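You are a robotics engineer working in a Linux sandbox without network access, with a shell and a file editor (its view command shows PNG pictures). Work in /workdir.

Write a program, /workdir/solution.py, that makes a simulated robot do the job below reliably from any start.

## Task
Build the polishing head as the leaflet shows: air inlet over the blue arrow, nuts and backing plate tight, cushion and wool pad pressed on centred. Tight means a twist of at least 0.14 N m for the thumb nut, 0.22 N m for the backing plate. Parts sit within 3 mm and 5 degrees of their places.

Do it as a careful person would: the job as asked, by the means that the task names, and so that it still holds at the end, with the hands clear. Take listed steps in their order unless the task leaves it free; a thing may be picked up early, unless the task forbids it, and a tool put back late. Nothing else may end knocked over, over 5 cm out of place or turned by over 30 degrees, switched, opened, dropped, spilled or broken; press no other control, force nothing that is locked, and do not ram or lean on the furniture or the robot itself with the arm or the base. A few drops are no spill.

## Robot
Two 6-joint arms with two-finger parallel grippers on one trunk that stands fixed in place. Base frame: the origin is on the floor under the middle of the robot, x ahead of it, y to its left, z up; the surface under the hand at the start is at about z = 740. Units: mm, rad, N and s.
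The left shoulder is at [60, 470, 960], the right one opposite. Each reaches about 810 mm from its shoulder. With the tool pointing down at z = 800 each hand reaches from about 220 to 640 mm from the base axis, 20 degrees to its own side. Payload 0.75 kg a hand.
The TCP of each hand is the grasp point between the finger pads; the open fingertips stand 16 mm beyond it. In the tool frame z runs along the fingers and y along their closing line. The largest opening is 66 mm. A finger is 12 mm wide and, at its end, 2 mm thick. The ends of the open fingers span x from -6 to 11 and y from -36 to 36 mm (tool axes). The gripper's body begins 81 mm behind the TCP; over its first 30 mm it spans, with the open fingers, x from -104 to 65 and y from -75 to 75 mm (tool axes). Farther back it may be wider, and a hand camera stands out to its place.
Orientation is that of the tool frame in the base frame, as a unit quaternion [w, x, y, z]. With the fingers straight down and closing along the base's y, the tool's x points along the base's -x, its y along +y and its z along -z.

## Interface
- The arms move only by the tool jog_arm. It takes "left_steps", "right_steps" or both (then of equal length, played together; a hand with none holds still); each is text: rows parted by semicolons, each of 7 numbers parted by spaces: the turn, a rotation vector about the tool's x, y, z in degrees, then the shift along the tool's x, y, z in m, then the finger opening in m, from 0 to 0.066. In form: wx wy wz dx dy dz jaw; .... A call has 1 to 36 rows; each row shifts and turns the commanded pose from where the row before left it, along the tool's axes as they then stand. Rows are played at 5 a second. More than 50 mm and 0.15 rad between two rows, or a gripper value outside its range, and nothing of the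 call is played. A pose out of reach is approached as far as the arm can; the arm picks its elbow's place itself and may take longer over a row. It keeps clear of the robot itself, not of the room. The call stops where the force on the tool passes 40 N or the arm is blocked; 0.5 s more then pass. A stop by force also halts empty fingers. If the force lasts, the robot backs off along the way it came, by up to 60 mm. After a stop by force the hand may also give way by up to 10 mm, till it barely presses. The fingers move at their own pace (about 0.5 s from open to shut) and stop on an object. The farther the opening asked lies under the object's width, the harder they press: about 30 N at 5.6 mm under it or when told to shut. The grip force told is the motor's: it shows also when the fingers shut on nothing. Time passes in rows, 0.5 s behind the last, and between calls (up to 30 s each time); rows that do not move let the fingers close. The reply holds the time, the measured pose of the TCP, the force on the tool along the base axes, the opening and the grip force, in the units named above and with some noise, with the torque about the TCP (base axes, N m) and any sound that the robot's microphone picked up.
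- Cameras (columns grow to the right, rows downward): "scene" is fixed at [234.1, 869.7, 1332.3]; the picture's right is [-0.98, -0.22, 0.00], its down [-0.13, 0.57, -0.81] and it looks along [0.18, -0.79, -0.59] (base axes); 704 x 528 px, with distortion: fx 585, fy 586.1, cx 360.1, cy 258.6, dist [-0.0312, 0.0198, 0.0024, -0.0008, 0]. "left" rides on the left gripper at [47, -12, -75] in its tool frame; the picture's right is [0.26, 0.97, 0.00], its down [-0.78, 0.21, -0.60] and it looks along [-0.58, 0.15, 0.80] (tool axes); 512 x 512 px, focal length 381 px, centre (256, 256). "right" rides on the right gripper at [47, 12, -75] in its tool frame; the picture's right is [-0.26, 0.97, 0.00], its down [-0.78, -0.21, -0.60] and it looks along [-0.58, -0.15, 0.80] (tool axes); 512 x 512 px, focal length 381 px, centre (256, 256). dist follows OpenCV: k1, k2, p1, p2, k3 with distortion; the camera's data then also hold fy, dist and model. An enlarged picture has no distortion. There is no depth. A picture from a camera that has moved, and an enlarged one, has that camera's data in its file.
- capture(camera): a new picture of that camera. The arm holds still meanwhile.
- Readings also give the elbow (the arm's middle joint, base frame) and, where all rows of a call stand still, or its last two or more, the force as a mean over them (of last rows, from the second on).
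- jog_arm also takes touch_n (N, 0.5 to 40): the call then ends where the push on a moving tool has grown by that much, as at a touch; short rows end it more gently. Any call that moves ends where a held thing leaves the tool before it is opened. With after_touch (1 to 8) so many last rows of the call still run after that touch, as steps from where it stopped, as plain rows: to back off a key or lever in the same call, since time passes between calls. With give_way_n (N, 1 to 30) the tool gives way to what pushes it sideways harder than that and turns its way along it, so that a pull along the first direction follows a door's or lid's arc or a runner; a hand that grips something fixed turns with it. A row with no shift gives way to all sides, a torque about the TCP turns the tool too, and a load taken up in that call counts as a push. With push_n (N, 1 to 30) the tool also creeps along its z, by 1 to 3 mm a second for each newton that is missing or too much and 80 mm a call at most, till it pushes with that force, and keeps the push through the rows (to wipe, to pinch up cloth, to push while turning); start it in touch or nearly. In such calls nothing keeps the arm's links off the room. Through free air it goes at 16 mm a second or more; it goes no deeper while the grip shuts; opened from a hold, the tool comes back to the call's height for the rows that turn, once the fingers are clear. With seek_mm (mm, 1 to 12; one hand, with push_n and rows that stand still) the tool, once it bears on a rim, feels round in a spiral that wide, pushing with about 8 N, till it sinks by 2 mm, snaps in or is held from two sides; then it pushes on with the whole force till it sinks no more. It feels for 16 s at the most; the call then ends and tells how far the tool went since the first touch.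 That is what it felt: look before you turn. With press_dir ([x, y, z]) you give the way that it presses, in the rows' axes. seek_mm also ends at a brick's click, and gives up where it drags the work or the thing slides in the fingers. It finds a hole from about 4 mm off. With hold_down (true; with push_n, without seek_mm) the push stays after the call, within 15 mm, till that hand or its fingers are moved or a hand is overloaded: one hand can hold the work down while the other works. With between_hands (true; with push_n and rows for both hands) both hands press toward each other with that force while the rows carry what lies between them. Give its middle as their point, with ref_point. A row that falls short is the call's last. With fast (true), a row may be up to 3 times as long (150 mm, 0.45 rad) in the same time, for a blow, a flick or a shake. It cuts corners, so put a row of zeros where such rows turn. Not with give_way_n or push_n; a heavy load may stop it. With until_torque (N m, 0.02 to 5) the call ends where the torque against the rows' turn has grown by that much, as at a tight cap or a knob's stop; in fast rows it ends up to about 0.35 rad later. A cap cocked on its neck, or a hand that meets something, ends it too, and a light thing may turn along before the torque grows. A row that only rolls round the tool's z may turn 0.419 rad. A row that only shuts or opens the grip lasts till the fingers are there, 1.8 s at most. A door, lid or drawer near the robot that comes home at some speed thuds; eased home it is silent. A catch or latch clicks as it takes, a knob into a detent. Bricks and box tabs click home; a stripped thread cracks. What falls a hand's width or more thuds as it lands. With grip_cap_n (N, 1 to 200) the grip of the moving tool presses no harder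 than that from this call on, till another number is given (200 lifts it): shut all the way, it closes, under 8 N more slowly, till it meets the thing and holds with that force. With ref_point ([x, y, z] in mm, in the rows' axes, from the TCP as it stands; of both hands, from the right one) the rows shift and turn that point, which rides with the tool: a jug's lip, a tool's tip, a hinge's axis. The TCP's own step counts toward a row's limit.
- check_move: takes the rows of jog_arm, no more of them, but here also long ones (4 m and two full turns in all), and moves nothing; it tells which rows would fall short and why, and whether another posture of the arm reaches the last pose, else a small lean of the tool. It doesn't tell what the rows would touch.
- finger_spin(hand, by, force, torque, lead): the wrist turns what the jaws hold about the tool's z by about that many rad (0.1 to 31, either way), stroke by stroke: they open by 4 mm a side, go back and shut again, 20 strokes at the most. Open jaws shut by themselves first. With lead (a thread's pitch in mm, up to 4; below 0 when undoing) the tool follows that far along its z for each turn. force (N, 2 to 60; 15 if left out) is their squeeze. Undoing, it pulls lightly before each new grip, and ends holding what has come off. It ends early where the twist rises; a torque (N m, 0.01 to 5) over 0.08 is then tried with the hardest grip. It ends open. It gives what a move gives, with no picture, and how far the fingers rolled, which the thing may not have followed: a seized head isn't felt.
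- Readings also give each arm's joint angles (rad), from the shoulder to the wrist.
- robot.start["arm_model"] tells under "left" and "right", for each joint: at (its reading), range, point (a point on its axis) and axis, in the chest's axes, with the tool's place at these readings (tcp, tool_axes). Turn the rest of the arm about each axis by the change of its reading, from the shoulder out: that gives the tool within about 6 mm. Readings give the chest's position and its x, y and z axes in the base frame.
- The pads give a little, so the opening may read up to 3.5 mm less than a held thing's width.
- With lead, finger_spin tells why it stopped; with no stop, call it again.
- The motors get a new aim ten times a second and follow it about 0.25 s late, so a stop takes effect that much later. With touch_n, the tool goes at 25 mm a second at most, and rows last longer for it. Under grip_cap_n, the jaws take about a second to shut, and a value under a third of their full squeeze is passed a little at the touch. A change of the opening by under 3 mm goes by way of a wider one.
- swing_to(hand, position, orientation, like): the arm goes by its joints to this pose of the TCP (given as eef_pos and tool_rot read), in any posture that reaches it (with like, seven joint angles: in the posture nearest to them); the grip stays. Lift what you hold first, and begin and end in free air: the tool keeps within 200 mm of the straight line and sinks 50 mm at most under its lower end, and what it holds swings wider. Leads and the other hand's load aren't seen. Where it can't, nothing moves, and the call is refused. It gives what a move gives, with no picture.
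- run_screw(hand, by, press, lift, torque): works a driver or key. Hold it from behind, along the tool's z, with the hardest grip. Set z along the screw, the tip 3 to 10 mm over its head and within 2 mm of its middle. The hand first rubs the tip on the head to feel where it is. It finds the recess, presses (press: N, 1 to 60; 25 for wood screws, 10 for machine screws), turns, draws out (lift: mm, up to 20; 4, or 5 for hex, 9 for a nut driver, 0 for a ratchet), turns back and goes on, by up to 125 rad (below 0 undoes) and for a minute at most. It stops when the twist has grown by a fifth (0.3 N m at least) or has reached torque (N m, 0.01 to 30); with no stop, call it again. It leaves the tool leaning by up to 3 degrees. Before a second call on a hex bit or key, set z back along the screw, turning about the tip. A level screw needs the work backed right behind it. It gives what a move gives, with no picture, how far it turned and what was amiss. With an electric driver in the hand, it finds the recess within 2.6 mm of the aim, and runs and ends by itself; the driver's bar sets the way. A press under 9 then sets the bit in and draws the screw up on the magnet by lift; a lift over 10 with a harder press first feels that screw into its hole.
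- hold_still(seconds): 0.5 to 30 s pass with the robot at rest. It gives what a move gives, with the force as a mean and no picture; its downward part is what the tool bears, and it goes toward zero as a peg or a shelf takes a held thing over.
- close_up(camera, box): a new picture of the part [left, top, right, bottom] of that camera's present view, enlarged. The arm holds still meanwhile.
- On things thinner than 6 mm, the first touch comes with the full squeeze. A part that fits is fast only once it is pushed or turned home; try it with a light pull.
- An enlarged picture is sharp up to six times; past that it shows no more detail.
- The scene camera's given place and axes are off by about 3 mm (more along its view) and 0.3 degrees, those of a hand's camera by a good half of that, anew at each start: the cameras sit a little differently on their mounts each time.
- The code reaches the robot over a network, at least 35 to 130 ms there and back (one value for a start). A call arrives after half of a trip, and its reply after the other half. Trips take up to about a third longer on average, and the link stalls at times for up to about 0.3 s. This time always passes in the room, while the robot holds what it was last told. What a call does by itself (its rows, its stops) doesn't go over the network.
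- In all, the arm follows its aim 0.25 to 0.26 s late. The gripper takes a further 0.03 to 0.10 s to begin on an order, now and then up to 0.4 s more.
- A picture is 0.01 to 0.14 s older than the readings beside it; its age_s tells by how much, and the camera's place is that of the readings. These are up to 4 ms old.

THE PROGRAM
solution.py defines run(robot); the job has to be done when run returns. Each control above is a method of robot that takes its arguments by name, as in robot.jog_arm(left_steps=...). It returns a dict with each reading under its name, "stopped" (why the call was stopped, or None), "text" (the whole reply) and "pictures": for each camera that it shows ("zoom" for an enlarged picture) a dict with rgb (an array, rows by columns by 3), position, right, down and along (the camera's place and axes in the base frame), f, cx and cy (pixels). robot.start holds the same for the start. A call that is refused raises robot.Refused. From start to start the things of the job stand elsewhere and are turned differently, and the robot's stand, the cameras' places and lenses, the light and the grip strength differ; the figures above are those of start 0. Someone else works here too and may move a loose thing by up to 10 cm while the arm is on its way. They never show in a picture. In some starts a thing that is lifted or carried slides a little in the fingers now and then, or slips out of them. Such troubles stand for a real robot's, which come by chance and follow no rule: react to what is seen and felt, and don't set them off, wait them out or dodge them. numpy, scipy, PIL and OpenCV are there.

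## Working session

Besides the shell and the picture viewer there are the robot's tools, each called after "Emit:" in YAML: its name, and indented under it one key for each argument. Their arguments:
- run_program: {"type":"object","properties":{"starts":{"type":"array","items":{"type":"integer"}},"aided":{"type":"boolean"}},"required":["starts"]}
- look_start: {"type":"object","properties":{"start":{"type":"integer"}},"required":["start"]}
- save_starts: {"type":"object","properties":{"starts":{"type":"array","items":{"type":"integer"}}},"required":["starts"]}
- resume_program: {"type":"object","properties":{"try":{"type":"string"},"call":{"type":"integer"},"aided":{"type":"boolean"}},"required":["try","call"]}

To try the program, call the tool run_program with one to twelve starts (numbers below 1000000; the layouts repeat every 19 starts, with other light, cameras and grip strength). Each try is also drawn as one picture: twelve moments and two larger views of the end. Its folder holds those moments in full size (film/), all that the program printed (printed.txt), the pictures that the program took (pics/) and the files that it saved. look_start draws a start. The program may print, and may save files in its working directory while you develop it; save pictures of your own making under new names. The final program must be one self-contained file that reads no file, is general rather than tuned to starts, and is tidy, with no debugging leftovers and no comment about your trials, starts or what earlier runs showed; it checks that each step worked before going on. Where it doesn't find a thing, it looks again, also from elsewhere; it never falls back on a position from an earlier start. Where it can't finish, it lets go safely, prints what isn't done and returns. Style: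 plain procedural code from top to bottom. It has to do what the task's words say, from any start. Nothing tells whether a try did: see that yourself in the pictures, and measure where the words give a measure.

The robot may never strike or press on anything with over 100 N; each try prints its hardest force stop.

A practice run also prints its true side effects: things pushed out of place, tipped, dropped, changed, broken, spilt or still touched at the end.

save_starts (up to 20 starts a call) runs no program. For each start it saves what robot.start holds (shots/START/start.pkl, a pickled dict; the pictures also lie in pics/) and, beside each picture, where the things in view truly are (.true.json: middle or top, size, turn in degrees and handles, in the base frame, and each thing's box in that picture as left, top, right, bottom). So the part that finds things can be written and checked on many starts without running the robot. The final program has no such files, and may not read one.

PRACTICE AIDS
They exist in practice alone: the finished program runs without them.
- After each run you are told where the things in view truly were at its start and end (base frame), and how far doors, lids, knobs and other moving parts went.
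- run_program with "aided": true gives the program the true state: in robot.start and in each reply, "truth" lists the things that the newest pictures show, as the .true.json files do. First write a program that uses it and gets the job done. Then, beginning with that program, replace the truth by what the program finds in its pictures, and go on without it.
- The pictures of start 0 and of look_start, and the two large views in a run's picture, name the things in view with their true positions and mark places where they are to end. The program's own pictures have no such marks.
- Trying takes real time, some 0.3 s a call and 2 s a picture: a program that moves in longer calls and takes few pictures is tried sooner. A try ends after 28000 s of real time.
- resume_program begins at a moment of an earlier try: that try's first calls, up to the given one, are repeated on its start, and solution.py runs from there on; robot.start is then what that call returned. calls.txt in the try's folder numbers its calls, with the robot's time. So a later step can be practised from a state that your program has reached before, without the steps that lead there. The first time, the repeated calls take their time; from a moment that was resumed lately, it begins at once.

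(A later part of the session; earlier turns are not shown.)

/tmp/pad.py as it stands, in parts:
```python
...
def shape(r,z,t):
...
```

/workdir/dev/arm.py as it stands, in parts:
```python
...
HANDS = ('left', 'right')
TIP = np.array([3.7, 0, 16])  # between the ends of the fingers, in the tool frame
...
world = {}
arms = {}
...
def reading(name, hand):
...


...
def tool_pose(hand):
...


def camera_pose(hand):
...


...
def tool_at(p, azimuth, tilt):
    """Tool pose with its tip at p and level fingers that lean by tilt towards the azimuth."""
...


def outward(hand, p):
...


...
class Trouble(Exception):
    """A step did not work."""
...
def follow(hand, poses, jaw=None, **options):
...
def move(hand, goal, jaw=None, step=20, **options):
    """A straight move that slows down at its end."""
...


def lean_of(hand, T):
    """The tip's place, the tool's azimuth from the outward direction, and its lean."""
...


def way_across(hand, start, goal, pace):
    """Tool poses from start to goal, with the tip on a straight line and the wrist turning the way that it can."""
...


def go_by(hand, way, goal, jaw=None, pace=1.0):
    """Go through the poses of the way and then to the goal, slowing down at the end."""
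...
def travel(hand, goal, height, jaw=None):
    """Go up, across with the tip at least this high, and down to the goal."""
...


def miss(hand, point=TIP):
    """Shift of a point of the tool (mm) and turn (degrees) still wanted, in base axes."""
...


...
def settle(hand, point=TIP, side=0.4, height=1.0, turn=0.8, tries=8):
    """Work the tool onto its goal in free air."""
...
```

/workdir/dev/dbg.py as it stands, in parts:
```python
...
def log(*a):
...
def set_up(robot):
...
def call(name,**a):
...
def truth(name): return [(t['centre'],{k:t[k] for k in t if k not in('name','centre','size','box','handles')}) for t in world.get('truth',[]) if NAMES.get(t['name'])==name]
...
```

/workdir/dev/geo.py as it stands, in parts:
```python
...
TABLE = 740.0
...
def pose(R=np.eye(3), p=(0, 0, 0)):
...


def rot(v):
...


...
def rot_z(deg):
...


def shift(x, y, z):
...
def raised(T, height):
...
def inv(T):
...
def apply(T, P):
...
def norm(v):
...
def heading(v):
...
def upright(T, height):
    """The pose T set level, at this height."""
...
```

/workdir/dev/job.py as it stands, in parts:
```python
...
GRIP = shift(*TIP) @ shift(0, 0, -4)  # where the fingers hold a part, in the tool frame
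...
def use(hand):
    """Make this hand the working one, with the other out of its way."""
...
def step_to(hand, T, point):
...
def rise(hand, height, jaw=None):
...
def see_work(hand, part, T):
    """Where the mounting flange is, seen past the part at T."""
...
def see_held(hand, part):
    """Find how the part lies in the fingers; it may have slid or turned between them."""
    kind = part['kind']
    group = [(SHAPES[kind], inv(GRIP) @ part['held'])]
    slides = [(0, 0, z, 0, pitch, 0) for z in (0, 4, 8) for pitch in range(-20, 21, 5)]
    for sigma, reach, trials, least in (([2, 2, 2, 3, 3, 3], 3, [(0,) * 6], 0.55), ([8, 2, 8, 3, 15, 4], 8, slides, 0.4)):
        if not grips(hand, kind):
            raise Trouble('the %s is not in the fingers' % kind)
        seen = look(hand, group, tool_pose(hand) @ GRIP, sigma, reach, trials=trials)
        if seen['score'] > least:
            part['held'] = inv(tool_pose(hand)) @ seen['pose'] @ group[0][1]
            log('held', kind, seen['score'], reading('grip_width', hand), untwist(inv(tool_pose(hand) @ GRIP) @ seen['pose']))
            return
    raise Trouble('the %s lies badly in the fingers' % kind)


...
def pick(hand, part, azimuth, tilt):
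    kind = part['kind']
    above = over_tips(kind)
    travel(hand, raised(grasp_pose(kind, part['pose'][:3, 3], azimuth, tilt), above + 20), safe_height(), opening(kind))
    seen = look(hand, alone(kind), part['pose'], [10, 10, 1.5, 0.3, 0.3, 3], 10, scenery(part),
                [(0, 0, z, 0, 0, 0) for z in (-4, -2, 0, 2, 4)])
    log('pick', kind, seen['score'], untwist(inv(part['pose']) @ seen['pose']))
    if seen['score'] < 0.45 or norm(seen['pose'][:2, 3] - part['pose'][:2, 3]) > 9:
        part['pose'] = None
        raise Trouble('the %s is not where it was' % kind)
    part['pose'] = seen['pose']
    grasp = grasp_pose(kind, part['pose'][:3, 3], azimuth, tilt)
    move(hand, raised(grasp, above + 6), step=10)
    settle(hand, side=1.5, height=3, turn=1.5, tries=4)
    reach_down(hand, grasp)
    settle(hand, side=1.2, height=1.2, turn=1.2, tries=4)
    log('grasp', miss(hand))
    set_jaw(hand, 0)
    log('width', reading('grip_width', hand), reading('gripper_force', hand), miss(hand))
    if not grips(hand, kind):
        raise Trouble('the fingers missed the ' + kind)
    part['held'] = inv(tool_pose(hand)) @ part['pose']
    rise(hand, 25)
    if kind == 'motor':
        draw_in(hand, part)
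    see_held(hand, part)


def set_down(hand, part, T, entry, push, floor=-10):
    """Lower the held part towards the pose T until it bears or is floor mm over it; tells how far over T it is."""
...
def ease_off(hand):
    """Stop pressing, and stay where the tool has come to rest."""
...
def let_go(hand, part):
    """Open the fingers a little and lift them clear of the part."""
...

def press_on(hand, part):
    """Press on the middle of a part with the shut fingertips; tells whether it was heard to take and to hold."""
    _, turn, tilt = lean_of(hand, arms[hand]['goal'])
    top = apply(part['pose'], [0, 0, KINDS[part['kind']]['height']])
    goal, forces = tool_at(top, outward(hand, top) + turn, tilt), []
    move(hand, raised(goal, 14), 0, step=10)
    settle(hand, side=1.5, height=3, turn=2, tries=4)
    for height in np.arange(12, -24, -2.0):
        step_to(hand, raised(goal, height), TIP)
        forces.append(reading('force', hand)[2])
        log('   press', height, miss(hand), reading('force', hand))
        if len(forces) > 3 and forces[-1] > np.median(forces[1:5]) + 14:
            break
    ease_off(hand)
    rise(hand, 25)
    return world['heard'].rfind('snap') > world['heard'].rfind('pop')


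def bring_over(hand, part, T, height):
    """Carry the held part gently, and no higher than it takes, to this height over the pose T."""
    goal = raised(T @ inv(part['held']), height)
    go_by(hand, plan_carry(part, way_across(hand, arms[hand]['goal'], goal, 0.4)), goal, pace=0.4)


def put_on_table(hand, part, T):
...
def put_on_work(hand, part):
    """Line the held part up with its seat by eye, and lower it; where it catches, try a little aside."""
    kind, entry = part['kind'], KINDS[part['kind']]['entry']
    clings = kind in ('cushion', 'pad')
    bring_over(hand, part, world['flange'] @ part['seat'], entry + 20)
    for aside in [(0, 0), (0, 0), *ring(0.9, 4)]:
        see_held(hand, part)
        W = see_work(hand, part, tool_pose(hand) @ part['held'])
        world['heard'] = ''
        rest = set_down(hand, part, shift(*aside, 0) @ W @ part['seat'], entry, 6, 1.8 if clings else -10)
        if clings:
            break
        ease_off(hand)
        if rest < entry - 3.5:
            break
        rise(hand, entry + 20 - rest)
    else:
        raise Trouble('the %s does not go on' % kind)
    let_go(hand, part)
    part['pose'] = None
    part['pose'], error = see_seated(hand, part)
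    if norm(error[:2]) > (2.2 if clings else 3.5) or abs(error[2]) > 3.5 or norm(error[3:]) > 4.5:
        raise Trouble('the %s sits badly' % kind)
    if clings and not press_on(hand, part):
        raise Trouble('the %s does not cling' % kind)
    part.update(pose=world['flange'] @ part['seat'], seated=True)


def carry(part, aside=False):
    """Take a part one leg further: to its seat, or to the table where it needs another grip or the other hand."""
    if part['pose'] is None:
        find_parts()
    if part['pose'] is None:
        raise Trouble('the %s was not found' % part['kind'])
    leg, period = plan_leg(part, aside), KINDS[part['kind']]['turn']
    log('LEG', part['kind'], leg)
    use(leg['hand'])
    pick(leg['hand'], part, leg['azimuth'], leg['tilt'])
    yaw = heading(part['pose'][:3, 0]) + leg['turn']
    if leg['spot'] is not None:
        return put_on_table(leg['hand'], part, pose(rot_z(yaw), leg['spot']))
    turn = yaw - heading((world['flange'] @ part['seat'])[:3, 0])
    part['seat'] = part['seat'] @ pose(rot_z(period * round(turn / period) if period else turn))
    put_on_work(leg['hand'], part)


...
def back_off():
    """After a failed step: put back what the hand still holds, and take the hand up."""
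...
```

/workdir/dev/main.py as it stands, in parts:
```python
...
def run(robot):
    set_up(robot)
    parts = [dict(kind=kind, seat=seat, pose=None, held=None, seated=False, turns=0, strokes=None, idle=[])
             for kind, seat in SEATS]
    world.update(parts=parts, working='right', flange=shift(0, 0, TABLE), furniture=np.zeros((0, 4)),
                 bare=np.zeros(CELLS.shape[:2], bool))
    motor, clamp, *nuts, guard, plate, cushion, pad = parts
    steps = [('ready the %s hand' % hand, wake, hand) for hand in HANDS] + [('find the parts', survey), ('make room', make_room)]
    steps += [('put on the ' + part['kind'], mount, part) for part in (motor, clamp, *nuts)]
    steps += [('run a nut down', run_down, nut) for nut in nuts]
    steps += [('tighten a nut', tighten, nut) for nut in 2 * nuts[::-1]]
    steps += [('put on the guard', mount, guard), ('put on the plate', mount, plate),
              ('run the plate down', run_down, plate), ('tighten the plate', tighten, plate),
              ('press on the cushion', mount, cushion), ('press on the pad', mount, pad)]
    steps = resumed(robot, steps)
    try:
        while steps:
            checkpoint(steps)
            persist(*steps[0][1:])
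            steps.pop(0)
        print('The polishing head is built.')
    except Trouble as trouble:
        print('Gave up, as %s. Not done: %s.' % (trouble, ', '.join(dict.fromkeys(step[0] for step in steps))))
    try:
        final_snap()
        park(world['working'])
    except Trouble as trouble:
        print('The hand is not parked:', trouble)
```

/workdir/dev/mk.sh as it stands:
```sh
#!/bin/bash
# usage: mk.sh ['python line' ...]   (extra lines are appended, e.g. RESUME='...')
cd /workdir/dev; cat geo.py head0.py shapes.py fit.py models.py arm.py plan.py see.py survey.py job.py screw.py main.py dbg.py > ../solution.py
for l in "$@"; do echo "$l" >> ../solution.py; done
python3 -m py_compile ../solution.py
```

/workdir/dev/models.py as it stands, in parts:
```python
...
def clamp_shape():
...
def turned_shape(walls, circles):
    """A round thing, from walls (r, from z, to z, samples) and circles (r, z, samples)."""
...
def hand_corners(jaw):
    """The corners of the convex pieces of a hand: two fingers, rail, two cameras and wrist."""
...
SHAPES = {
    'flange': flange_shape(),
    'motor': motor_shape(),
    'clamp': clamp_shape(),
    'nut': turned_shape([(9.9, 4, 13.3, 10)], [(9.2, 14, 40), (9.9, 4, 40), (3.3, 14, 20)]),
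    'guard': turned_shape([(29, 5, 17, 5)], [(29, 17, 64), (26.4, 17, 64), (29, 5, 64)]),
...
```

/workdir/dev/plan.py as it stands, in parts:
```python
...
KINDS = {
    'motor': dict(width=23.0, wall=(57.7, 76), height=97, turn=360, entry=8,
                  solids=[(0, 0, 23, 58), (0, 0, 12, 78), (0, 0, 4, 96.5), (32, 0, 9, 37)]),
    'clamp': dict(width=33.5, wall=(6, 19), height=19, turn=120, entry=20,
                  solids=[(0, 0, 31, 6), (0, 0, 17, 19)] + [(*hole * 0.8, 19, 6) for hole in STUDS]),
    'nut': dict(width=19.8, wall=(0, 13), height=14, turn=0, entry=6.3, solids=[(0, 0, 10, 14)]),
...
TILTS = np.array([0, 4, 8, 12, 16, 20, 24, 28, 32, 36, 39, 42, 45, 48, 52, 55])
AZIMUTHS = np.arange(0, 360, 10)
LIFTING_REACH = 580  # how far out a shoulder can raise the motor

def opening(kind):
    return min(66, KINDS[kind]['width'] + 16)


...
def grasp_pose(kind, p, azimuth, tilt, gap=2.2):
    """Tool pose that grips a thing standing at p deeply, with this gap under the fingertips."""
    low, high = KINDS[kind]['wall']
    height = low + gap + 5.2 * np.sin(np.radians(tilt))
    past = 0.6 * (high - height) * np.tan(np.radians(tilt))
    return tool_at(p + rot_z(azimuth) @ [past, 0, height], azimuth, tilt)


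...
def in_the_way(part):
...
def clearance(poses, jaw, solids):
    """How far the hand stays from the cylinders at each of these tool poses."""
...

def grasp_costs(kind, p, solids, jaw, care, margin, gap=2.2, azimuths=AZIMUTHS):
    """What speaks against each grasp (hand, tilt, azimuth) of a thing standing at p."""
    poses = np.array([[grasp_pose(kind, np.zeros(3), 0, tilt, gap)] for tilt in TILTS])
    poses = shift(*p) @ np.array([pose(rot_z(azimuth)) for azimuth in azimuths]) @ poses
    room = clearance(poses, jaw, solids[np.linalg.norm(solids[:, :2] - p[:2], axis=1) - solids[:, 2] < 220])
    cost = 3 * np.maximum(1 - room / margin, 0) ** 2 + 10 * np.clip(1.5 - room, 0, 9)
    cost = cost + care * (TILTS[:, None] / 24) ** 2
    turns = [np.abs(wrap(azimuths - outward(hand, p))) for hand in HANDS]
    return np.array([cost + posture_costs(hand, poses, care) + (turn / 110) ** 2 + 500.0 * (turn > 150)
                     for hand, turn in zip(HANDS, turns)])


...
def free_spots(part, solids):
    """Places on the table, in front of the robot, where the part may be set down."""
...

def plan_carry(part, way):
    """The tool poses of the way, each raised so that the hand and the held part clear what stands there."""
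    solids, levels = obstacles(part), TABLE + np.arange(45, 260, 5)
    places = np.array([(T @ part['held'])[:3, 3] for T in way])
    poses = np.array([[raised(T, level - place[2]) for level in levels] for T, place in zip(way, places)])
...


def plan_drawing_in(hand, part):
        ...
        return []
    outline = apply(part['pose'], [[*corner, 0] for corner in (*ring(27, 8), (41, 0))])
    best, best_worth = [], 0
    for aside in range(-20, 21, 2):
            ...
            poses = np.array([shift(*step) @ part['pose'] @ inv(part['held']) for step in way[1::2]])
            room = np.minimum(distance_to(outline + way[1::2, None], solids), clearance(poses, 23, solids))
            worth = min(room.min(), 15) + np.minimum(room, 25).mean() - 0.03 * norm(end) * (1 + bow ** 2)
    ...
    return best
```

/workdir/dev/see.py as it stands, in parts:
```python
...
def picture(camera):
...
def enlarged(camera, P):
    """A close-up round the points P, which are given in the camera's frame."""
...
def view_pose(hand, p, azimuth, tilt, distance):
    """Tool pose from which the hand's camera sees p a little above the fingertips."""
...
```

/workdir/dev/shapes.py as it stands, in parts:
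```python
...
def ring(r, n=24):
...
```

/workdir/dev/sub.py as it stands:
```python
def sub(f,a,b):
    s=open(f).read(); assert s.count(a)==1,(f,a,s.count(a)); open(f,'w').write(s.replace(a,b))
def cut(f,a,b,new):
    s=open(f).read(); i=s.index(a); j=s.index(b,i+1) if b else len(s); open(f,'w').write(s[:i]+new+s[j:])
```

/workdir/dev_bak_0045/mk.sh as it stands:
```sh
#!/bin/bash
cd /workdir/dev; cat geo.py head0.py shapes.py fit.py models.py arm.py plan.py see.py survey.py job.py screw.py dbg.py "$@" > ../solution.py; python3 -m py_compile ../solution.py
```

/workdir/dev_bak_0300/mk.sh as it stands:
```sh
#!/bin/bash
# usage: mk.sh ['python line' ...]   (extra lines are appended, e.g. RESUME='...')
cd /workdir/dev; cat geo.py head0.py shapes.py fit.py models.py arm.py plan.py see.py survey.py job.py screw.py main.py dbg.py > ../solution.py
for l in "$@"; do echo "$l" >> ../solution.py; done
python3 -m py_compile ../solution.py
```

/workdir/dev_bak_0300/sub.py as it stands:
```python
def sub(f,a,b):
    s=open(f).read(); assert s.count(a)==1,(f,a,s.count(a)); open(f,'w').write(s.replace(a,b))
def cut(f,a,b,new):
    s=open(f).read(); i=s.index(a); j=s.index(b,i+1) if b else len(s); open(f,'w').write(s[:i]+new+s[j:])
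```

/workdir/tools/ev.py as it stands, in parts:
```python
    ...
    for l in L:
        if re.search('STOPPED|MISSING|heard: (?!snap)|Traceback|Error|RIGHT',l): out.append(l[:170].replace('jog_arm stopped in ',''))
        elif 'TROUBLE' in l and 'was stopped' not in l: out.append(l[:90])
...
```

```bash
cd /workdir/dev
python3 - <<'E'
exec(open('sub.py').read())
cut('job.py','def press_on(','def bring_over(','''def press_on(hand, part):
    """Press on the middle of a part with the shut fingertips till it takes; more would peel off what is under it."""
    _, turn, tilt = lean_of(hand, arms[hand]['goal'])
    top = apply(part['pose'], [0, 0, KINDS[part['kind']]['height']])
    goal, forces = tool_at(top, outward(hand, top) + turn, tilt), []
    move(hand, raised(goal, 14), 0, step=10)
    settle(hand, side=1.5, height=3, turn=2, tries=4)
    for height in np.r_[12:4:-2, 4:-20:-1]:
        step_to(hand, raised(goal, height), TIP)
        forces.append(reading('force', hand)[2])
        log('   press', height, miss(hand), reading('force', hand))
        if 'snap' in world['heard'] or len(forces) > 3 and forces[-1] > np.median(forces[1:5]) + 14:
            break
    arms[hand]['trim'] *= 0.5
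    rise(hand, 25 - miss(hand)[2])


''')
sub('job.py',"1.8 if clings else -10","4.5 if clings else -10")
sub('job.py',"""    if clings and not press_on(hand, part):
        raise Trouble('the %s does not cling' % kind)
""","""    if clings and 'snap' not in world['heard']:
        press_on(hand, part)
    if clings and world['heard'].rfind('snap') <= world['heard'].rfind('pop'):
        raise Trouble('the %s does not cling' % kind)
""")
E
cat > x3.py <<'E'
_mount=mount
def mount(part):
    _mount(part); hand=world['working']; print('mounted', world['heard'])
    def rep(t): print(t,miss(hand)[:3].round(1),reading('force',hand),world['heard'],[(t[0],t[1]['yaw']) for k in('cushion','pad') for t in truth(k)]); world['heard']=''
    top=apply(part['pose'],[0,0,18]); _,turn,tilt=lean_of(hand,arms[hand]['goal']); G=tool_at(top,outward(hand,top)+turn,tilt)
    def push(depth,what):
        move(hand,raised(G,8),0,step=8); settle(hand,tries=3)
        for h in np.arange(6,-depth-1,-3.): follow(hand,[raised(G,h)])
        rep(what)
    push(8,'push 8')
    for k in range(1,12):
        follow(hand,[shift(0,1.5*k,-9)@G]); p='pop' in world['heard']; rep('side %d'%k)
        if p: break
    move(hand,raised(G,30),step=8); picture(hand); rep('up')
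    push(20,'push 20'); move(hand,raised(G,30),step=8); picture(hand); rep('up')
    az=outward(hand,top)+turn
    pick(hand,part,az,tilt); rise(hand,60); see_held(hand,part); rep('lifted')
    W=see_work(hand,part,tool_pose(hand)@part['held']); set_down(hand,part,W@part['seat'],2,12); rep('pressed held'); ease_off(hand); let_go(hand,part); picture(hand); rep('open')
    push(20,'push 20'); move(hand,raised(G,30),step=8); picture(hand); rep('up')
    raise SystemExit
E
./mk.sh "$(cat x3.py)" "RESUME='/workdir/runs/038_start35/ck_01.pkl'"
```

```text
(no output)
```

Emit:
resume_program:
  try: "038_start35"
  call: 1043
  aided: true

```text
start 35: the program ran to its end; ended at 1868 s after 110 calls; force stops 0; side effects: none; picture: runs/039_start35/film.png
truly, at the start (base frame, mm): air motor middle [640.0, 243.0, 788.0], turned -134.0 degrees; clamp flange middle [526.0, 147.0, 749.0], turned -84.0 degrees; splash guard middle [645.0, 99.0, 748.0], turned -122.0 degrees; thumb nut middle [407.0, 49.0, 747.0], turned -70.0 degrees; thumb nut middle [381.0, -287.0, 747.0], turned -37.0 degrees; thumb nut middle [400.0, -171.0, 747.0], turned 105.0 degrees; backing plate middle [502.0, 44.0, 755.0], turned -101.0 degrees; foam cushion middle [491.0, -336.0, 746.0], turned -63.0 degrees; small wool pad middle [508.0, -242.0, 749.0], turned 80.0 degrees; mounting flange middle [490.0, -80.0, 786.0], turned -90.0 degrees
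truly, at the end (base frame, mm): air motor middle [482.0, -79.0, 799.0], turned -90.0 degrees; clamp flange middle [501.0, -80.0, 818.0], turned -90.0 degrees; splash guard middle [491.0, -79.0, 837.0], turned -137.0 degrees; thumb nut middle [530.0, -80.0, 822.0], turned -133.0 degrees; thumb nut middle [470.0, -114.0, 822.0], turned -135.0 degrees; thumb nut middle [470.0, -45.0, 822.0], turned 133.0 degrees; backing plate middle [491.0, -79.0, 847.0], turned -125.0 degrees; foam cushion middle [497.0, -66.0, 868.0], turned -63.0 degrees; small wool pad middle [497.0, -66.0, 883.0], turned 92.0 degrees
mounted heard: snap
push 8 [-1.1 -1.1 -6.5] [0.0, -1.3, 14.1] heard: snapheard: pop [([491.0, -79.0, 868.0], -62.0), ([491.0, -79.0, 883.0], 92.0)]
side 1 [-2.3 -0.4 -9.8] [-8.3, -9.0, 10.4]  [([492.0, -78.0, 868.0], -62.0), ([492.0, -78.0, 883.0], 92.0)]
side 2 [-2.9  0.1 -9.8] [-7.9, -8.3, 10.0]  [([493.0, -77.0, 868.0], -62.0), ([493.0, -77.0, 883.0], 92.0)]
side 3 [-3.5  0.9 -9.7] [-7.7, -8.2, 10.4]  [([494.0, -76.0, 868.0], -62.0), ([494.0, -76.0, 883.0], 92.0)]
side 4 [-4.4  1.7 -9.6] [-8.2, -9.0, 11.5]  [([494.0, -75.0, 868.0], -63.0), ([495.0, -75.0, 883.0], 92.0)]
side 5 [-5.1  2.1 -9.8] [-8.0, -8.4, 10.4]  [([495.0, -75.0, 868.0], -63.0), ([495.0, -74.0, 883.0], 92.0)]
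side 6 [-5.7  2.8 -9.5] [-7.3, -8.7, 10.3]  [([496.0, -74.0, 868.0], -63.0), ([496.0, -73.0, 883.0], 92.0)]
side 7 [-6.5  3.4 -9.7] [-7.2, -7.5, 10.2]  [([496.0, -73.0, 868.0], -63.0), ([497.0, -73.0, 883.0], 92.0)]
side 8 [-6.9  3.6 -9.7] [-6.9, -8.7, 9.9]  [([497.0, -72.0, 868.0], -63.0), ([497.0, -72.0, 883.0], 92.0)]
side 9 [-7.6  4.1 -9.6] [-7.5, -8.9, 10.4]  [([498.0, -71.0, 868.0], -63.0), ([498.0, -71.0, 883.0], 92.0)]
side 10 [-8.   4.2 -9.3] [-5.9, -8.2, 10.1]  [([498.0, -70.0, 868.0], -63.0), ([498.0, -69.0, 883.0], 91.0)]
side 11 [-8.5  4.7 -9.4] [-6.5, -9.2, 10.0]  [([499.0, -68.0, 868.0], -63.0), ([499.0, -68.0, 883.0], 91.0)]
up [-0.3 -0.6  0.1] [3.8, 4.5, -0.5]  [([494.0, -69.0, 868.0], -63.0), ([494.0, -69.0, 883.0], 92.0)]
push 20 [ -3.9  -3.6 -18.5] [1.2, 0.3, 17.9]  [([498.0, -65.0, 867.0], -63.0), ([498.0, -65.0, 883.0], 92.0)]
up [ 0.6  0.  -0.6] [1.2, -0.2, -3.5]  [([497.0, -66.0, 868.0], -63.0), ([497.0, -66.0, 883.0], 92.0)]
Setback: the pad is not where it was
Setback: the pad was not found
Setback: the pad was not found
Setback: the pad was not found
Setback: the pad was not found
Gave up, as the pad was not found. Not done: press on the pad.
```

```bash
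cd /workdir/dev; cat > x3.py <<'E'
_mount=mount
def mount(part):
    _mount(part); hand=world['working']; print('mounted', world['heard'])
    def rep(t): print(t,miss(hand)[:3].round(1),reading('force',hand),world['heard'],[(t[0],t[1]['yaw']) for k in('cushion','pad') for t in truth(k)]); world['heard']=''
    top=apply(part['pose'],[0,0,18]); _,turn,tilt=lean_of(hand,arms[hand]['goal']); G=tool_at(top,outward(hand,top)+turn,tilt)
    def push(depth,what):
        move(hand,raised(G,8),0,step=8); settle(hand,tries=3)
        for h in np.arange(6,-depth-1,-3.): follow(hand,[raised(G,h)])
        rep(what); move(hand,raised(G,30),step=8); picture(hand); rep('up')
    push(9,'push 9')
    push(9,'push 9')
    az=outward(hand,top)+turn
    for lift in (0,110):
        pick(hand,part,az,tilt); rise(hand,lift+1); call('hold_still',seconds=3); see_held(hand,part); rep('lifted'); rise(hand,-lift-1)
        W=see_work(hand,part,tool_pose(hand)@part['held']); set_down(hand,part,W@part['seat'],2,12); rep('pressed held'); ease_off(hand); let_go(hand,part); picture(hand); rep('open')
        push(9,'push 9')
    raise SystemExit
E
./mk.sh "$(cat x3.py)" "RESUME='/workdir/runs/038_start35/ck_01.pkl'"
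```

```text
(no output)
```

Emit:
resume_program:
  try: "038_start35"
  call: 1043
  aided: true

```text
start 35: the program ran to its end; ended at 1938 s after 182 calls; force stops 0; side effects: none; picture: runs/040_start35/film.png
truly, at the start (base frame, mm): air motor middle [640.0, 243.0, 788.0], turned -134.0 degrees; clamp flange middle [526.0, 147.0, 749.0], turned -84.0 degrees; splash guard middle [645.0, 99.0, 748.0], turned -122.0 degrees; thumb nut middle [407.0, 49.0, 747.0], turned -70.0 degrees; thumb nut middle [381.0, -287.0, 747.0], turned -37.0 degrees; thumb nut middle [400.0, -171.0, 747.0], turned 105.0 degrees; backing plate middle [502.0, 44.0, 755.0], turned -101.0 degrees; foam cushion middle [491.0, -336.0, 746.0], turned -63.0 degrees; small wool pad middle [508.0, -242.0, 749.0], turned 80.0 degrees; mounting flange middle [490.0, -80.0, 786.0], turned -90.0 degrees
truly, at the end (base frame, mm): air motor middle [482.0, -79.0, 799.0], turned -90.0 degrees; clamp flange middle [501.0, -80.0, 818.0], turned -90.0 degrees; splash guard middle [491.0, -79.0, 837.0], turned -137.0 degrees; thumb nut middle [470.0, -114.0, 822.0], turned -135.0 degrees; thumb nut middle [470.0, -45.0, 822.0], turned 133.0 degrees; backing plate middle [491.0, -79.0, 847.0], turned -125.0 degrees; foam cushion middle [487.0, -81.0, 868.0], turned -63.0 degrees; small wool pad middle [487.0, -81.0, 883.0], turned 89.0 degrees; mounting flange middle [490.0, -80.0, 786.0], turned -90.0 degrees; leaflet middle [796.0, -179.0, 873.0], turned -83.0 degrees; dome tweeter middle [350.0, 935.0, 756.0], turned -90.0 degrees; screw block middle [545.0, 860.0, 751.0], turned -90.0 degrees
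mounted heard: snap
push 9 [ -0.2   0.4 -10. ] [-2.2, -1.8, 16.2] heard: snap [([491.0, -80.0, 868.0], -62.0), ([491.0, -80.0, 883.0], 90.0)]
up [0.9 1.5 0.4] [0.7, 0.6, -2.8]  [([491.0, -80.0, 868.0], -62.0), ([491.0, -80.0, 883.0], 90.0)]
push 9 [-1.1 -0.1 -9.9] [1.4, 0.1, 13.2]  [([491.0, -79.0, 868.0], -62.0), ([491.0, -79.0, 883.0], 90.0)]
up [ 0.6  1.7 -2.9] [0.0, -0.7, -2.2]  [([491.0, -80.0, 868.0], -62.0), ([491.0, -80.0, 883.0], 90.0)]
lifted [ 1.2  0.3 -2.2] [0.4, 0.2, -2.9] heard: pop [([491.0, -80.0, 868.0], -62.0), ([490.0, -80.0, 914.0], 90.0)]
pressed held [-0.9 -0.5 -6.8] [0.9, -0.1, 13.1] heard: snapheard: pop [([490.0, -79.0, 868.0], -62.0), ([490.0, -79.0, 883.0], 90.0)]
open [ 0.5 -1.   1.9] [0.1, 0.6, -2.8]  [([491.0, -79.0, 869.0], -62.0), ([491.0, -79.0, 884.0], 89.0)]
push 9 [-2.1 -2.2 -9.4] [-1.0, -1.5, 14.4]  [([492.0, -78.0, 868.0], -62.0), ([492.0, -78.0, 883.0], 89.0)]
up [-0.1  0.2  0.4] [0.2, -0.8, -3.3]  [([491.0, -80.0, 868.0], -63.0), ([491.0, -80.0, 883.0], 89.0)]
lifted [13.1 14.5 -5.1] [4.6, 4.1, 0.9]  [([478.0, -94.0, 1009.0], -63.0), ([478.0, -94.0, 1024.0], 89.0)]
pressed held [-1.4 -0.5 -6.4] [4.7, 3.3, 15.8]  [([490.0, -79.0, 868.0], -63.0), ([490.0, -79.0, 883.0], 89.0)]
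open [-0.3 -0.5 -1. ] [-0.4, -0.3, -2.3]  [([487.0, -81.0, 868.0], -63.0), ([487.0, -81.0, 883.0], 89.0)]
push 9 [-1.3 -2.2 -9.4] [2.8, 2.9, 14.3]  [([488.0, -80.0, 868.0], -63.0), ([489.0, -80.0, 883.0], 89.0)]
up [1.2 0.2 1.6] [1.1, -0.1, -3.7]  [([487.0, -81.0, 868.0], -63.0), ([487.0, -81.0, 883.0], 89.0)]
```

```bash
cd /workdir; grep -n "STOPPED\|SOUND\|MISSING\|LEG\|TROUBLE\| held \|pick \|identify nut" runs/038_start37/log.txt | awk -F: '$1>100' | grep -v "arm was stopped" | sed -e 's/np.int64//g' -e 's/np.float64//g' -e 's/jog_arm stopped in //' -e "s/'foot_top_z': //g" | tr -s ' ' | cut -c1-230 | awk '/identify nut/ && $NF==0.0 {next} {print}' | sed -n '1,48p'
```

```text
125:240 LEG clamp {'hand': 'left', 'tilt': (0), 'azimuth': (330), 'turn': (20), 'spot': None, 'cost': (3.13543519478609)}
127:246 pick clamp 0.01 [ 0.11 4.28 0. -0. 0. -0.14]
128:246 TROUBLE the clamp is not where it was
130:258 identify nut [ 535.43 -107.85 741.4 ] 0.85 6.28
132:260 identify nut [638.37 -95.18 741.4 ] 0.84 9.35
134:261 identify nut [ 608.14 -226.09 741.4 ] 0.84 8.89
145:274 LEG clamp {'hand': 'left', 'tilt': (0), 'azimuth': (340), 'turn': (10), 'spot': None, 'cost': (3.07027212573371)}
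147:281 pick clamp 0.64 [-0.68 0.48 -0.47 -0.16 -0.03 -0.12]
156:292 held clamp 0.61 33.1 [-0.44 -1.2 0.03 -0.11 0.2 -0.26]
157:296 STOPPED row 15 (left hand): the held thing left the tool; the commanded | 0.1 [488.1 294.74 854.52]
162:306 identify nut [ 535.15 -106.88 741.4 ] 0.86 15.58
164:307 identify nut [637.71 -94.41 741.4 ] 0.83 13.43
166:309 identify nut [ 607.43 -225.09 741.4 ] 0.84 10.81
175:314 LEG clamp {'hand': 'left', 'tilt': (0), 'azimuth': (330), 'turn': (0), 'spot': None, 'cost': (3.020064399828187)}
177:320 pick clamp 0.65 [-1.49 -1.61 -0.38 0.11 -0.14 -0.02]
186:331 held clamp 0.6 33.2 [ 0.05 0.07 -0.47 0.14 0.09 -0.32]
188:337 held clamp 0.59 33.2 [-0.18 0.12 0.5 -0.02 0.24 0.34]
219:364 LEG nut {'hand': 'right', 'tilt': (12), 'azimuth': (50), 'turn': (10), 'spot': array([320. , 0. , 741.4]), 'cost': (6.207076674334796)}
221:380 pick nut 0.88 [-0.74 0.73 0.55 0.01 -0.04 -0. ]
230:393 held nut 0.85 18.5 [-0.57 0.13 0.47 -0.16 -0.06 0.05]
232:400 held nut 0.92 18.5 [ 0.15 0. 0.61 0.36 1.01 -0.08]
246:414 LEG nut {'hand': 'left', 'tilt': (4), 'azimuth': (300), 'turn': (30), 'spot': None, 'cost': (3.0367752996551793)}
248:432 pick nut 0.87 [-0.33 -0.29 0.21 -0.03 0.01 -0. ]
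257:446 held nut 0.9 18.9 [-1. 0.24 -0.56 -0.04 -0.05 -0. ]
259:454 held nut 0.91 18.9 [ 0.13 -0.03 -0.14 0.11 0.36 -0.01]
281:474 LEG nut {'hand': 'right', 'tilt': (36), 'azimuth': (40), 'turn': (350), 'spot': array([320. , 120. , 741.4]), 'cost': (7.937554102549043)}
283:489 pick nut 0.92 [-0.25 0.12 0.85 0.01 -0.02 -0. ]
292:503 held nut 0.96 18.7 [-0.8 -1.94 -0.11 -0.22 -0.29 0.11]
294:512 held nut 0.96 18.5 [ 0.16 -0.04 0.01 0.23 -0.15 -0.12]
310:527 LEG nut {'hand': 'left', 'tilt': (0), 'azimuth': (310), 'turn': (20), 'spot': None, 'cost': (3.0016519137839888)}
312:545 pick nut 0.83 [-0.06 0.27 0.98 -0.06 -0.02 -0. ]
321:557 held nut 0.86 18.2 [-0.41 0.45 0.34 -0.19 -0.46 -0.01]
322:560 STOPPED row 15 (left hand): the held thing left the tool; the commanded | 0.0 [428.59 182.46 851.89]
325:569 identify nut [364.11 154.62 741.4 ] 0.33 2.23
327:570 identify nut [585.96 172.39 741.4 ] 0.35 -5.0
329:572 identify nut [ 608.05 -225.57 741.4 ] 0.84 11.95
339:581 identify nut [364.44 154.1 741.4 ] 0.31 -3.77
341:590 identify nut [547.46 126.03 741.4 ] 0.19 -8.62
343:601 identify nut [584.13 258.09 741.4 ] 0.26 13.3
345:605 identify nut [360.57 156.08 741.4 ] 0.28 1.85
347:607 identify nut [608.92 238.38 741.4 ] 0.33 -19.39
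349:626 identify nut [364.04 153.63 741.4 ] 0.35 1.32
353:628 identify nut [604.52 164.88 741.4 ] 0.3 -13.34
355:632 identify nut [363.22 154.14 741.4 ] 0.29 0.97
357:634 identify nut [567.86 152.52 741.4 ] 0.3 -4.7
359:637 identify nut [363.67 154.48 741.4 ] 0.32 -4.5
361:639 identify nut [561.48 141.82 741.4 ] 0.31 -6.46
363:644 identify nut [363.23 156.14 741.4 ] 0.31 0.78
```

```bash
cd /workdir/dev; cp -r ../dev ../dev_bak_0500
python3 - <<'E'
exec(open('sub.py').read())
open('shapes.py','a').write('''

def moved_shape(shape, T):
    return {'points': [apply(T, P) for P in shape['points']], 'tangents': [D @ T[:3, :3].T for D in shape['tangents']],
            'walls': [(T @ A, *sizes) for A, *sizes in shape['walls']], 'rolls': shape['rolls'],
            'solids': [planes @ inv(T) for planes in shape['solids']]}
''')
sub('plan.py','''

def opening(kind):''','''# How a part may lie after a fall: its axis's angles from upright, the height on the axis
# at which it is then gripped, and the outline (r, z) on which it rests.
FALLS = {
    'motor': dict(tilts=(90,), middle=49, outline=[(22.5, 0), (22.5, 58), (4, 97)]),
    'nut': dict(tilts=(90, 180), middle=9, outline=[(6, 0), (9.9, 4), (9.9, 14)]),
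    'guard': dict(tilts=(90, 180), middle=11, outline=[(10, 0), (29, 5), (29, 17)]),
    'plate': dict(tilts=(51, 90, 180), middle=24, outline=[(10.5, 0), (25.7, 18.8), (25.7, 30)]),
    'cushion': dict(tilts=(90, 180), middle=6, outline=[(26, 0), (26, 12)]),
    'pad': dict(tilts=(180,), middle=9, outline=[(22, 0), (28.7, 9), (22, 18)]),
}


def rest_height(name, tilt):
    """How high the grip's middle is when the part rests with its axis at this angle."""
    r, z = np.transpose(FALLS[name]['outline'])
    return (r * abs(np.sin(np.radians(tilt))) - (z - FALLS[name]['middle']) * np.cos(np.radians(tilt))).max()


def add_fallen_kind(name, tilt):
    """A fallen part counts as a kind of its own, with its top towards -x. A swing of the hand between two
    leans stands it up, or lays a nut from its head on its side, or takes a disc far enough to fall upright."""
    middle, outline, low = FALLS[name]['middle'], FALLS[name]['outline'], rest_height(name, tilt)
    height, radius = low + rest_height(name, 180 - tilt), max(np.hypot(r, z - middle) for r, z in outline)
    leans = (28, -23) if tilt < 90 else (48, -42) if tilt == 90 or name == 'nut' else (52, -60)
    KINDS[name, tilt] = dict(width=2 * rest_height(name, 90), wall=(max(low - 11, 0), low + 6), height=height,
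                             solids=[(0, 0, radius, height)], leans=leans)
    lie = shift(0, 0, low) @ pose(rot([0, -np.radians(tilt), 0])) @ shift(0, 0, -middle)
    SHAPES[name, tilt] = moved_shape(SHAPES['bare motor' if name == 'motor' else name], pose() if name == 'pad' else lie)


def opening(kind):''')
sub('plan.py',"height = low + gap + 5.2 * np.sin(np.radians(tilt))","height = low + gap + 5.2 * np.sin(np.radians(abs(tilt)))")
sub('plan.py',"gap=2.2, azimuths=AZIMUTHS):","gap=2.2, azimuths=AZIMUTHS, tilts=TILTS):")
sub('plan.py',"gap)] for tilt in TILTS])","gap)] for tilt in tilts])")
sub('plan.py',"care * (TILTS[:, None] / 24) ** 2","care * (np.c_[list(tilts)] / 24) ** 2")
sub('plan.py',"""    outline = apply(part['pose'], [[*corner, 0] for corner in (*ring(27, 8), (41, 0))])
""","""    outline = apply(part['pose'], [[x + dx, y + dy, 0] for x, y, r, _ in KINDS[part['kind']]['solids'] for dx, dy in ring(r + 2, 8)])
""")
sub('plan.py',"clearance(poses, 23, solids))","clearance(poses, KINDS[part['kind']]['width'], solids))")
sub('plan.py','''def plan_carry(''','''def plan_righting(part):
    """The carry of a fallen part to a spot where a hand has room to swing it upright, and that hand."""
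    kind, solids, plans = part['kind'], in_the_way(part), []
    azimuths = heading(part['pose'][:3, 0]) + AZIMUTHS
    askew = np.where((AZIMUTHS % 180 == 0) | (kind[1] % 180 == 0), 0, np.inf)
    here = askew + grasp_costs(kind, part['pose'][:3, 3], solids, opening(kind), 0.3, 10, azimuths=azimuths)
    for spot in free_spots(part, solids):
        there, swing = [grasp_costs(kind, spot, solids, opening(kind), 0.3, 10, azimuths=azimuths, tilts=tilts)
                        for tilts in (TILTS, KINDS[kind]['leans'])]
        swing = swing.sum(axis=1) + [[20 * (norm((spot - arms[hand]['shoulder'])[:2]) > LIFTING_REACH)] for hand in HANDS]
        for turn in range(len(AZIMUTHS)):
            both = here + np.roll(there, -turn, axis=-1)
            hand, tilt, azimuth = np.unravel_index(both.argmin(), both.shape)
            plans.append(dict(hand=HANDS[hand], tilt=TILTS[tilt], azimuth=azimuths[azimuth], spot=spot, yaw=azimuths[turn],
                              swinger=HANDS[swing[:, turn].argmin()], cost=both.min() + swing[:, turn].min()))
    return min(plans, key=lambda plan: plan['cost'])


def plan_carry(''')
sub('models.py',"""    'clamp': clamp_shape(),
""","""    'bare motor': turned_shape([(22.45, 6.1, 57.7, 20), (11.5, 57.7, 76.5, 8), (3.95, 77.5, 96.2, 8)],
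                               [(22.45, 57.7, 48), (22.45, 6.1, 24), (11.5, 57.7, 24), (11.5, 76.5, 32), (3, 97, 12)]),
    'clamp': clamp_shape(),
""")
s=open('job.py').read()
s=s.replace("""    if kind == 'motor':
        draw_in""","""    if part['name'] == 'motor':
        draw_in""")
s=s.replace("""    kind = part['kind']
    group = [(SHAPES[kind], inv(GRIP) @ part['held'])]""","""    kind = part['kind']
    group = [(SHAPES[kind], inv(GRIP) @ part['held'])]""")
s=s.replace("'the %s is not in the fingers' % kind","'the %s is not in the fingers' % part['name']").replace("'the %s lies badly in the fingers' % kind","'the %s lies badly in the fingers' % part['name']").replace("'the %s is not where it was' % kind","'the %s is not where it was' % part['name']").replace("'the fingers missed the ' + kind","'the fingers missed the ' + part['name']")
s=s.replace('''def carry(part''','''def set_upright(part):
    """Take a fallen part to a free spot, grip it there at a slant, and swing the hand over."""
    plan, (name, tilt), leans = plan_righting(part), part['kind'], KINDS[part['kind']]['leans']
    log('RIGHT', part['kind'], plan)
    use(plan['hand'])
    pick(plan['hand'], part, plan['azimuth'], plan['tilt'])
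    put_on_table(plan['hand'], part, pose(rot_z(plan['yaw']), plan['spot']))
    hand, swing = plan['swinger'], leans[0] - leans[1]
    use(hand)
    pick(hand, part, plan['yaw'], leans[0])
    T = (part['pose'] @ shift(0, 0, rest_height(name, tilt - swing)) @ pose(rot([0, np.radians(swing), 0]))
         @ shift(0, 0, -rest_height(name, tilt)))
    lowest = apply(T @ inv(part['held']), np.concatenate(hand_corners(66)[2:]))[:, 2].min()
    floor = max(part['pose'][2, 3] + 10 - lowest, -10)
    goal = raised(T @ inv(part['held']), max(floor, 0) + 30)
    rise(hand, 20)
    go_by(hand, way_across(hand, arms[hand]['goal'], goal, 0.4), goal, pace=0.4)
    see_held(hand, part)
    set_down(hand, part, raised(T, max(floor, 0)), 0, 4, min(floor, 0))
    ease_off(hand)
    let_go(hand, part)
    part['pose'] = None


def carry(part''')
open('job.py','w').write(s)
sub('main.py',"dict(kind=kind, seat=seat,","dict(name=kind, kind=kind, seat=seat,")
sub('main.py',"""    set_up(robot)
""","""    set_up(robot)
    for name in FALLS:
        for tilt in FALLS[name]['tilts']:
            add_fallen_kind(name, tilt)
""")
E
cat > x3.py <<'E'
def mount(part):
    for part in [world['parts'][k] for k in (2,5,6,7,0)]:
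        n=part['name']=part['kind']; add_fallen_kind(n,0); KINDS[n,0]['leans']=(48,-42) if n in('nut','motor') else (52,-60); part['kind']=(n,0)
        try: set_upright(part)
        except Trouble as t: print(n,t); back_off(); continue
        hand=world['working']; p=apply(tool_pose(hand),TIP)*[1,1,0]+[0,0,745]
        for k,(turn,tilt) in enumerate(((0,-15),(50,10))):
            travel(hand,view_pose(hand,p,outward(hand,p)+turn,tilt,230),TABLE+140,66); picture(hand)
            t=min(truth(n),key=lambda t:norm(np.array(t[0][:2])-p[:2])); q=np.array(t[0])
            pic=enlarged(hand,apply(inv(camera_pose(hand)),[q+[x,y,0] for x,y in ring(22 if n=='nut' else 65 if n=='motor' else 45)]))
            cv2.imwrite('under_%s%d.jpg'%(n,k),(255*(pic['rgb'][:,:,::-1]/255.)**.7).astype(np.uint8))
        print(n,p,t); part['kind']=(n,90); part['pose']=shift(q[0],q[1],741)
    raise SystemExit
E
grep "STEP 20" ../runs/038_start44/log.txt; ./mk.sh "$(cat x3.py)" "RESUME='/workdir/runs/038_start44/ck_20.pkl'"
```

```text
273 STEP 20 put on the motor calls 198 cpu 18
```

Emit:
resume_program:
  try: "038_start44"
  call: 198
  aided: true

```text
start 44: the program ran to its end; ended at 744 s after 307 calls; force stops 0; side effects: none; picture: runs/041_start44/film.png
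truly, at the start (base frame, mm): air motor middle [602.0, 255.0, 788.0], turned -121.0 degrees; clamp flange middle [454.0, 395.0, 749.0], turned -85.0 degrees; splash guard middle [338.0, 227.0, 748.0], turned 103.0 degrees; thumb nut middle [455.0, -68.0, 747.0], turned 22.0 degrees; thumb nut middle [344.0, 52.0, 747.0], turned -140.0 degrees; thumb nut middle [379.0, -137.0, 747.0], turned 65.0 degrees; backing plate middle [540.0, -252.0, 755.0], turned 19.0 degrees; foam cushion middle [613.0, 9.0, 746.0], turned -7.0 degrees; small wool pad middle [518.0, -167.0, 749.0], turned -76.0 degrees; mounting flange middle [490.0, 120.0, 786.0], turned -90.0 degrees
truly, at the end (base frame, mm): air motor middle [668.0, 263.0, 779.0], turned 151.0 degrees; clamp flange middle [454.0, 395.0, 749.0], turned -85.0 degrees; splash guard middle [303.0, 211.0, 748.0], turned -36.0 degrees; thumb nut middle [455.0, -68.0, 747.0], turned 22.0 degrees; thumb nut middle [344.0, 52.0, 747.0], turned -140.0 degrees; thumb nut middle [320.0, -61.0, 750.0], turned 65.0 degrees; backing plate middle [421.0, -210.0, 755.0], turned -47.0 degrees; foam cushion middle [346.0, 130.0, 766.0], turned 121.0 degrees; small wool pad middle [518.0, -167.0, 749.0], turned -76.0 degrees; leaflet middle [790.0, 102.0, 873.0], turned -90.0 degrees; mounting flange middle [490.0, 120.0, 786.0], turned -90.0 degrees; oil can middle [825.0, 580.0, 833.0], turned -80.0 degrees
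nut [316.23 -57.23 745.  ] ([320.0, -61.0, 750.0], {'yaw': 65.0, 'tilt': 90, 'foot_top_z': [736.0, 763.0]})
guard [325.12 247.56 745.  ] ([303.0, 211.0, 748.0], {'yaw': -36.0, 'tilt': 180, 'foot_top_z': [740.0, 757.0]})
plate [ 442.95 -246.58  745.  ] ([421.0, -210.0, 755.0], {'yaw': -47.0, 'tilt': 180, 'foot_top_z': [740.0, 770.0]})
cushion [371.95 148.76 745.  ] ([346.0, 130.0, 766.0], {'yaw': 121.0, 'tilt': 90, 'foot_top_z': [737.0, 795.0]})
motor the motor is not where it was
```

```bash
cd /workdir/runs/041_start44; python3 /workdir/tools/mont.py /tmp/m1.png 4 400 under_nut0.jpg under_nut1.jpg under_guard0.jpg under_guard1.jpg under_plate0.jpg under_plate1.jpg under_cushion0.jpg under_cushion1.jpg; grep -v "reach\|   low\|^ *fit" log.txt | sed -e 's/np.int64//g' -e 's/np.float64//g' | tr -s ' ' | cut -c1-200 | grep -v "grasp\|width\|open" | head -60
```

```text
273 STEP 20 put on the motor calls 198 cpu 1
273 RIGHT ('nut', 0) {'hand': 'right', 'tilt': (0), 'azimuth': (66.09850137601572), 'spot': array([320. , -60. , 740.81]), 'yaw': (336.09850137601575), 'swinger': 'right', 'cost': (3.2876183735343587)
280 pick ('nut', 0) 0.91 [-1.39 2.46 -0.03 0.02 -0.03 -0. ]
292 held ('nut', 0) 0.86 18.3 [ 0.24 0.18 0.35 0.31 -0.57 0. ]
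300 held ('nut', 0) 0.85 18.3 [-0.03 -0.04 0.06 0.19 -0.01 0.02]
308 rest ('nut', 0) 0.16
319 pick ('nut', 0) 0.91 [-0.23 0.42 1.16 0.1 0.11 -0. ]
331 held ('nut', 0) 0.94 18.9 [ 0.43 0.26 -0.46 -0.28 0.17 0.36]
348 held ('nut', 0) 0.97 18.8 [ 0.18 0.05 -0.27 0.09 0.17 -0.07]
359 rest ('nut', 0) -0.82
374 RIGHT ('guard', 0) {'hand': 'left', 'tilt': (0), 'azimuth': (25.08028955450611), 'spot': array([320. , 240. , 740.81]), 'yaw': (235.08028955450612), 'swinger': 'left', 'cost': (5.39357520520893)}
389 pick ('guard', 0) 0.96 [ 0.62 -1.97 0.38 -0.08 -0.05 -0. ]
400 held ('guard', 0) 0.96 56.1 [ 0.41 0.18 0.06 0.28 -0.02 0. ]
417 held ('guard', 0) 0.92 56.1 [ 0.02 0.02 -0.02 -0.06 0.07 0. ]
425 rest ('guard', 0) 0.91
436 pick ('guard', 0) 0.96 [-1.04 -0.54 0.36 0.34 0.08 -0. ]
448 held ('guard', 0) 0.94 56.7 [-0.29 1.07 -0.24 0.04 -0.13 0.19]
467 held ('guard', 0) 0.9 56.7 [ 0.06 -0.01 -0.01 0.02 0.13 -0.02]
476 rest ('guard', 0) -1.08
494 RIGHT ('plate', 0) {'hand': 'right', 'tilt': (0), 'azimuth': (343.4149112641291), 'spot': array([ 440. , -240. , 740.81]), 'yaw': (113.41491126412912), 'swinger': 'right', 'cost': (4.7073406642623
505 pick ('plate', 0) 0.62 [-0.34 3.16 -2.4 0.01 0.06 0. ]
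521 held ('plate', 0) 0.74 50.0 [-0.29 0.42 0.47 0.04 -0.53 -0.02]
532 held ('plate', 0) 0.7 50.0 [-0.02 0.07 -0. 0.15 0.18 0. ]
543 rest ('plate', 0) -1.59
553 pick ('plate', 0) 0.72 [ 0.19 1.48 -1.25 -0.07 -0.24 0. ]
569 held ('plate', 0) 0.71 50.2 [-0.22 -0.04 0.27 0.23 -0.7 -0.3 ]
588 held ('plate', 0) 0.78 50.2 [ 0.22 0.08 -0.44 -0.05 0.19 0.1 ]
597 rest ('plate', 0) -2.39
612 RIGHT ('cushion', 0) {'hand': 'left', 'tilt': (42), 'azimuth': (319.510897154217), 'spot': array([320. , 120. , 740.81]), 'yaw': (209.51089715421702), 'swinger': 'left', 'cost': (22.82723422790818
628 pick ('cushion', 0) 0.89 [-2.86 -0.21 -2.6 -0.04 0.06 0. ]
640 held ('cushion', 0) 0.88 50.2 [-0.52 1.22 0.17 -0.28 -0.77 0.35]
656 held ('cushion', 0) 0.87 50.2 [ 0.04 0.02 0.01 0.15 -0.04 -0.13]
665 rest ('cushion', 0) 0.12
675 pick ('cushion', 0) 0.85 [ 0.11 0.25 0.4 0.32 -0.04 0. ]
685 held ('cushion', 0) 0.8 50.5 [ 0.76 1.14 -0.97 0.05 -0.89 -0.02]
704 held ('cushion', 0) 0.8 50.5 [ 0.16 -0.13 -0.32 -0.07 0.36 0.07]
712 rest ('cushion', 0) 24.38
733 RIGHT ('motor', 0) {'hand': 'left', 'tilt': (39), 'azimuth': (289.0466217045483), 'spot': array([ 320. , -180. , 740.81]), 'yaw': (489.0466217045483), 'swinger': 'right', 'cost': (6.49943947127730
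740 pick ('motor', 0) 0.36 [ 3.89 4.63 -5.88 0.01 0.05 0. ]
```

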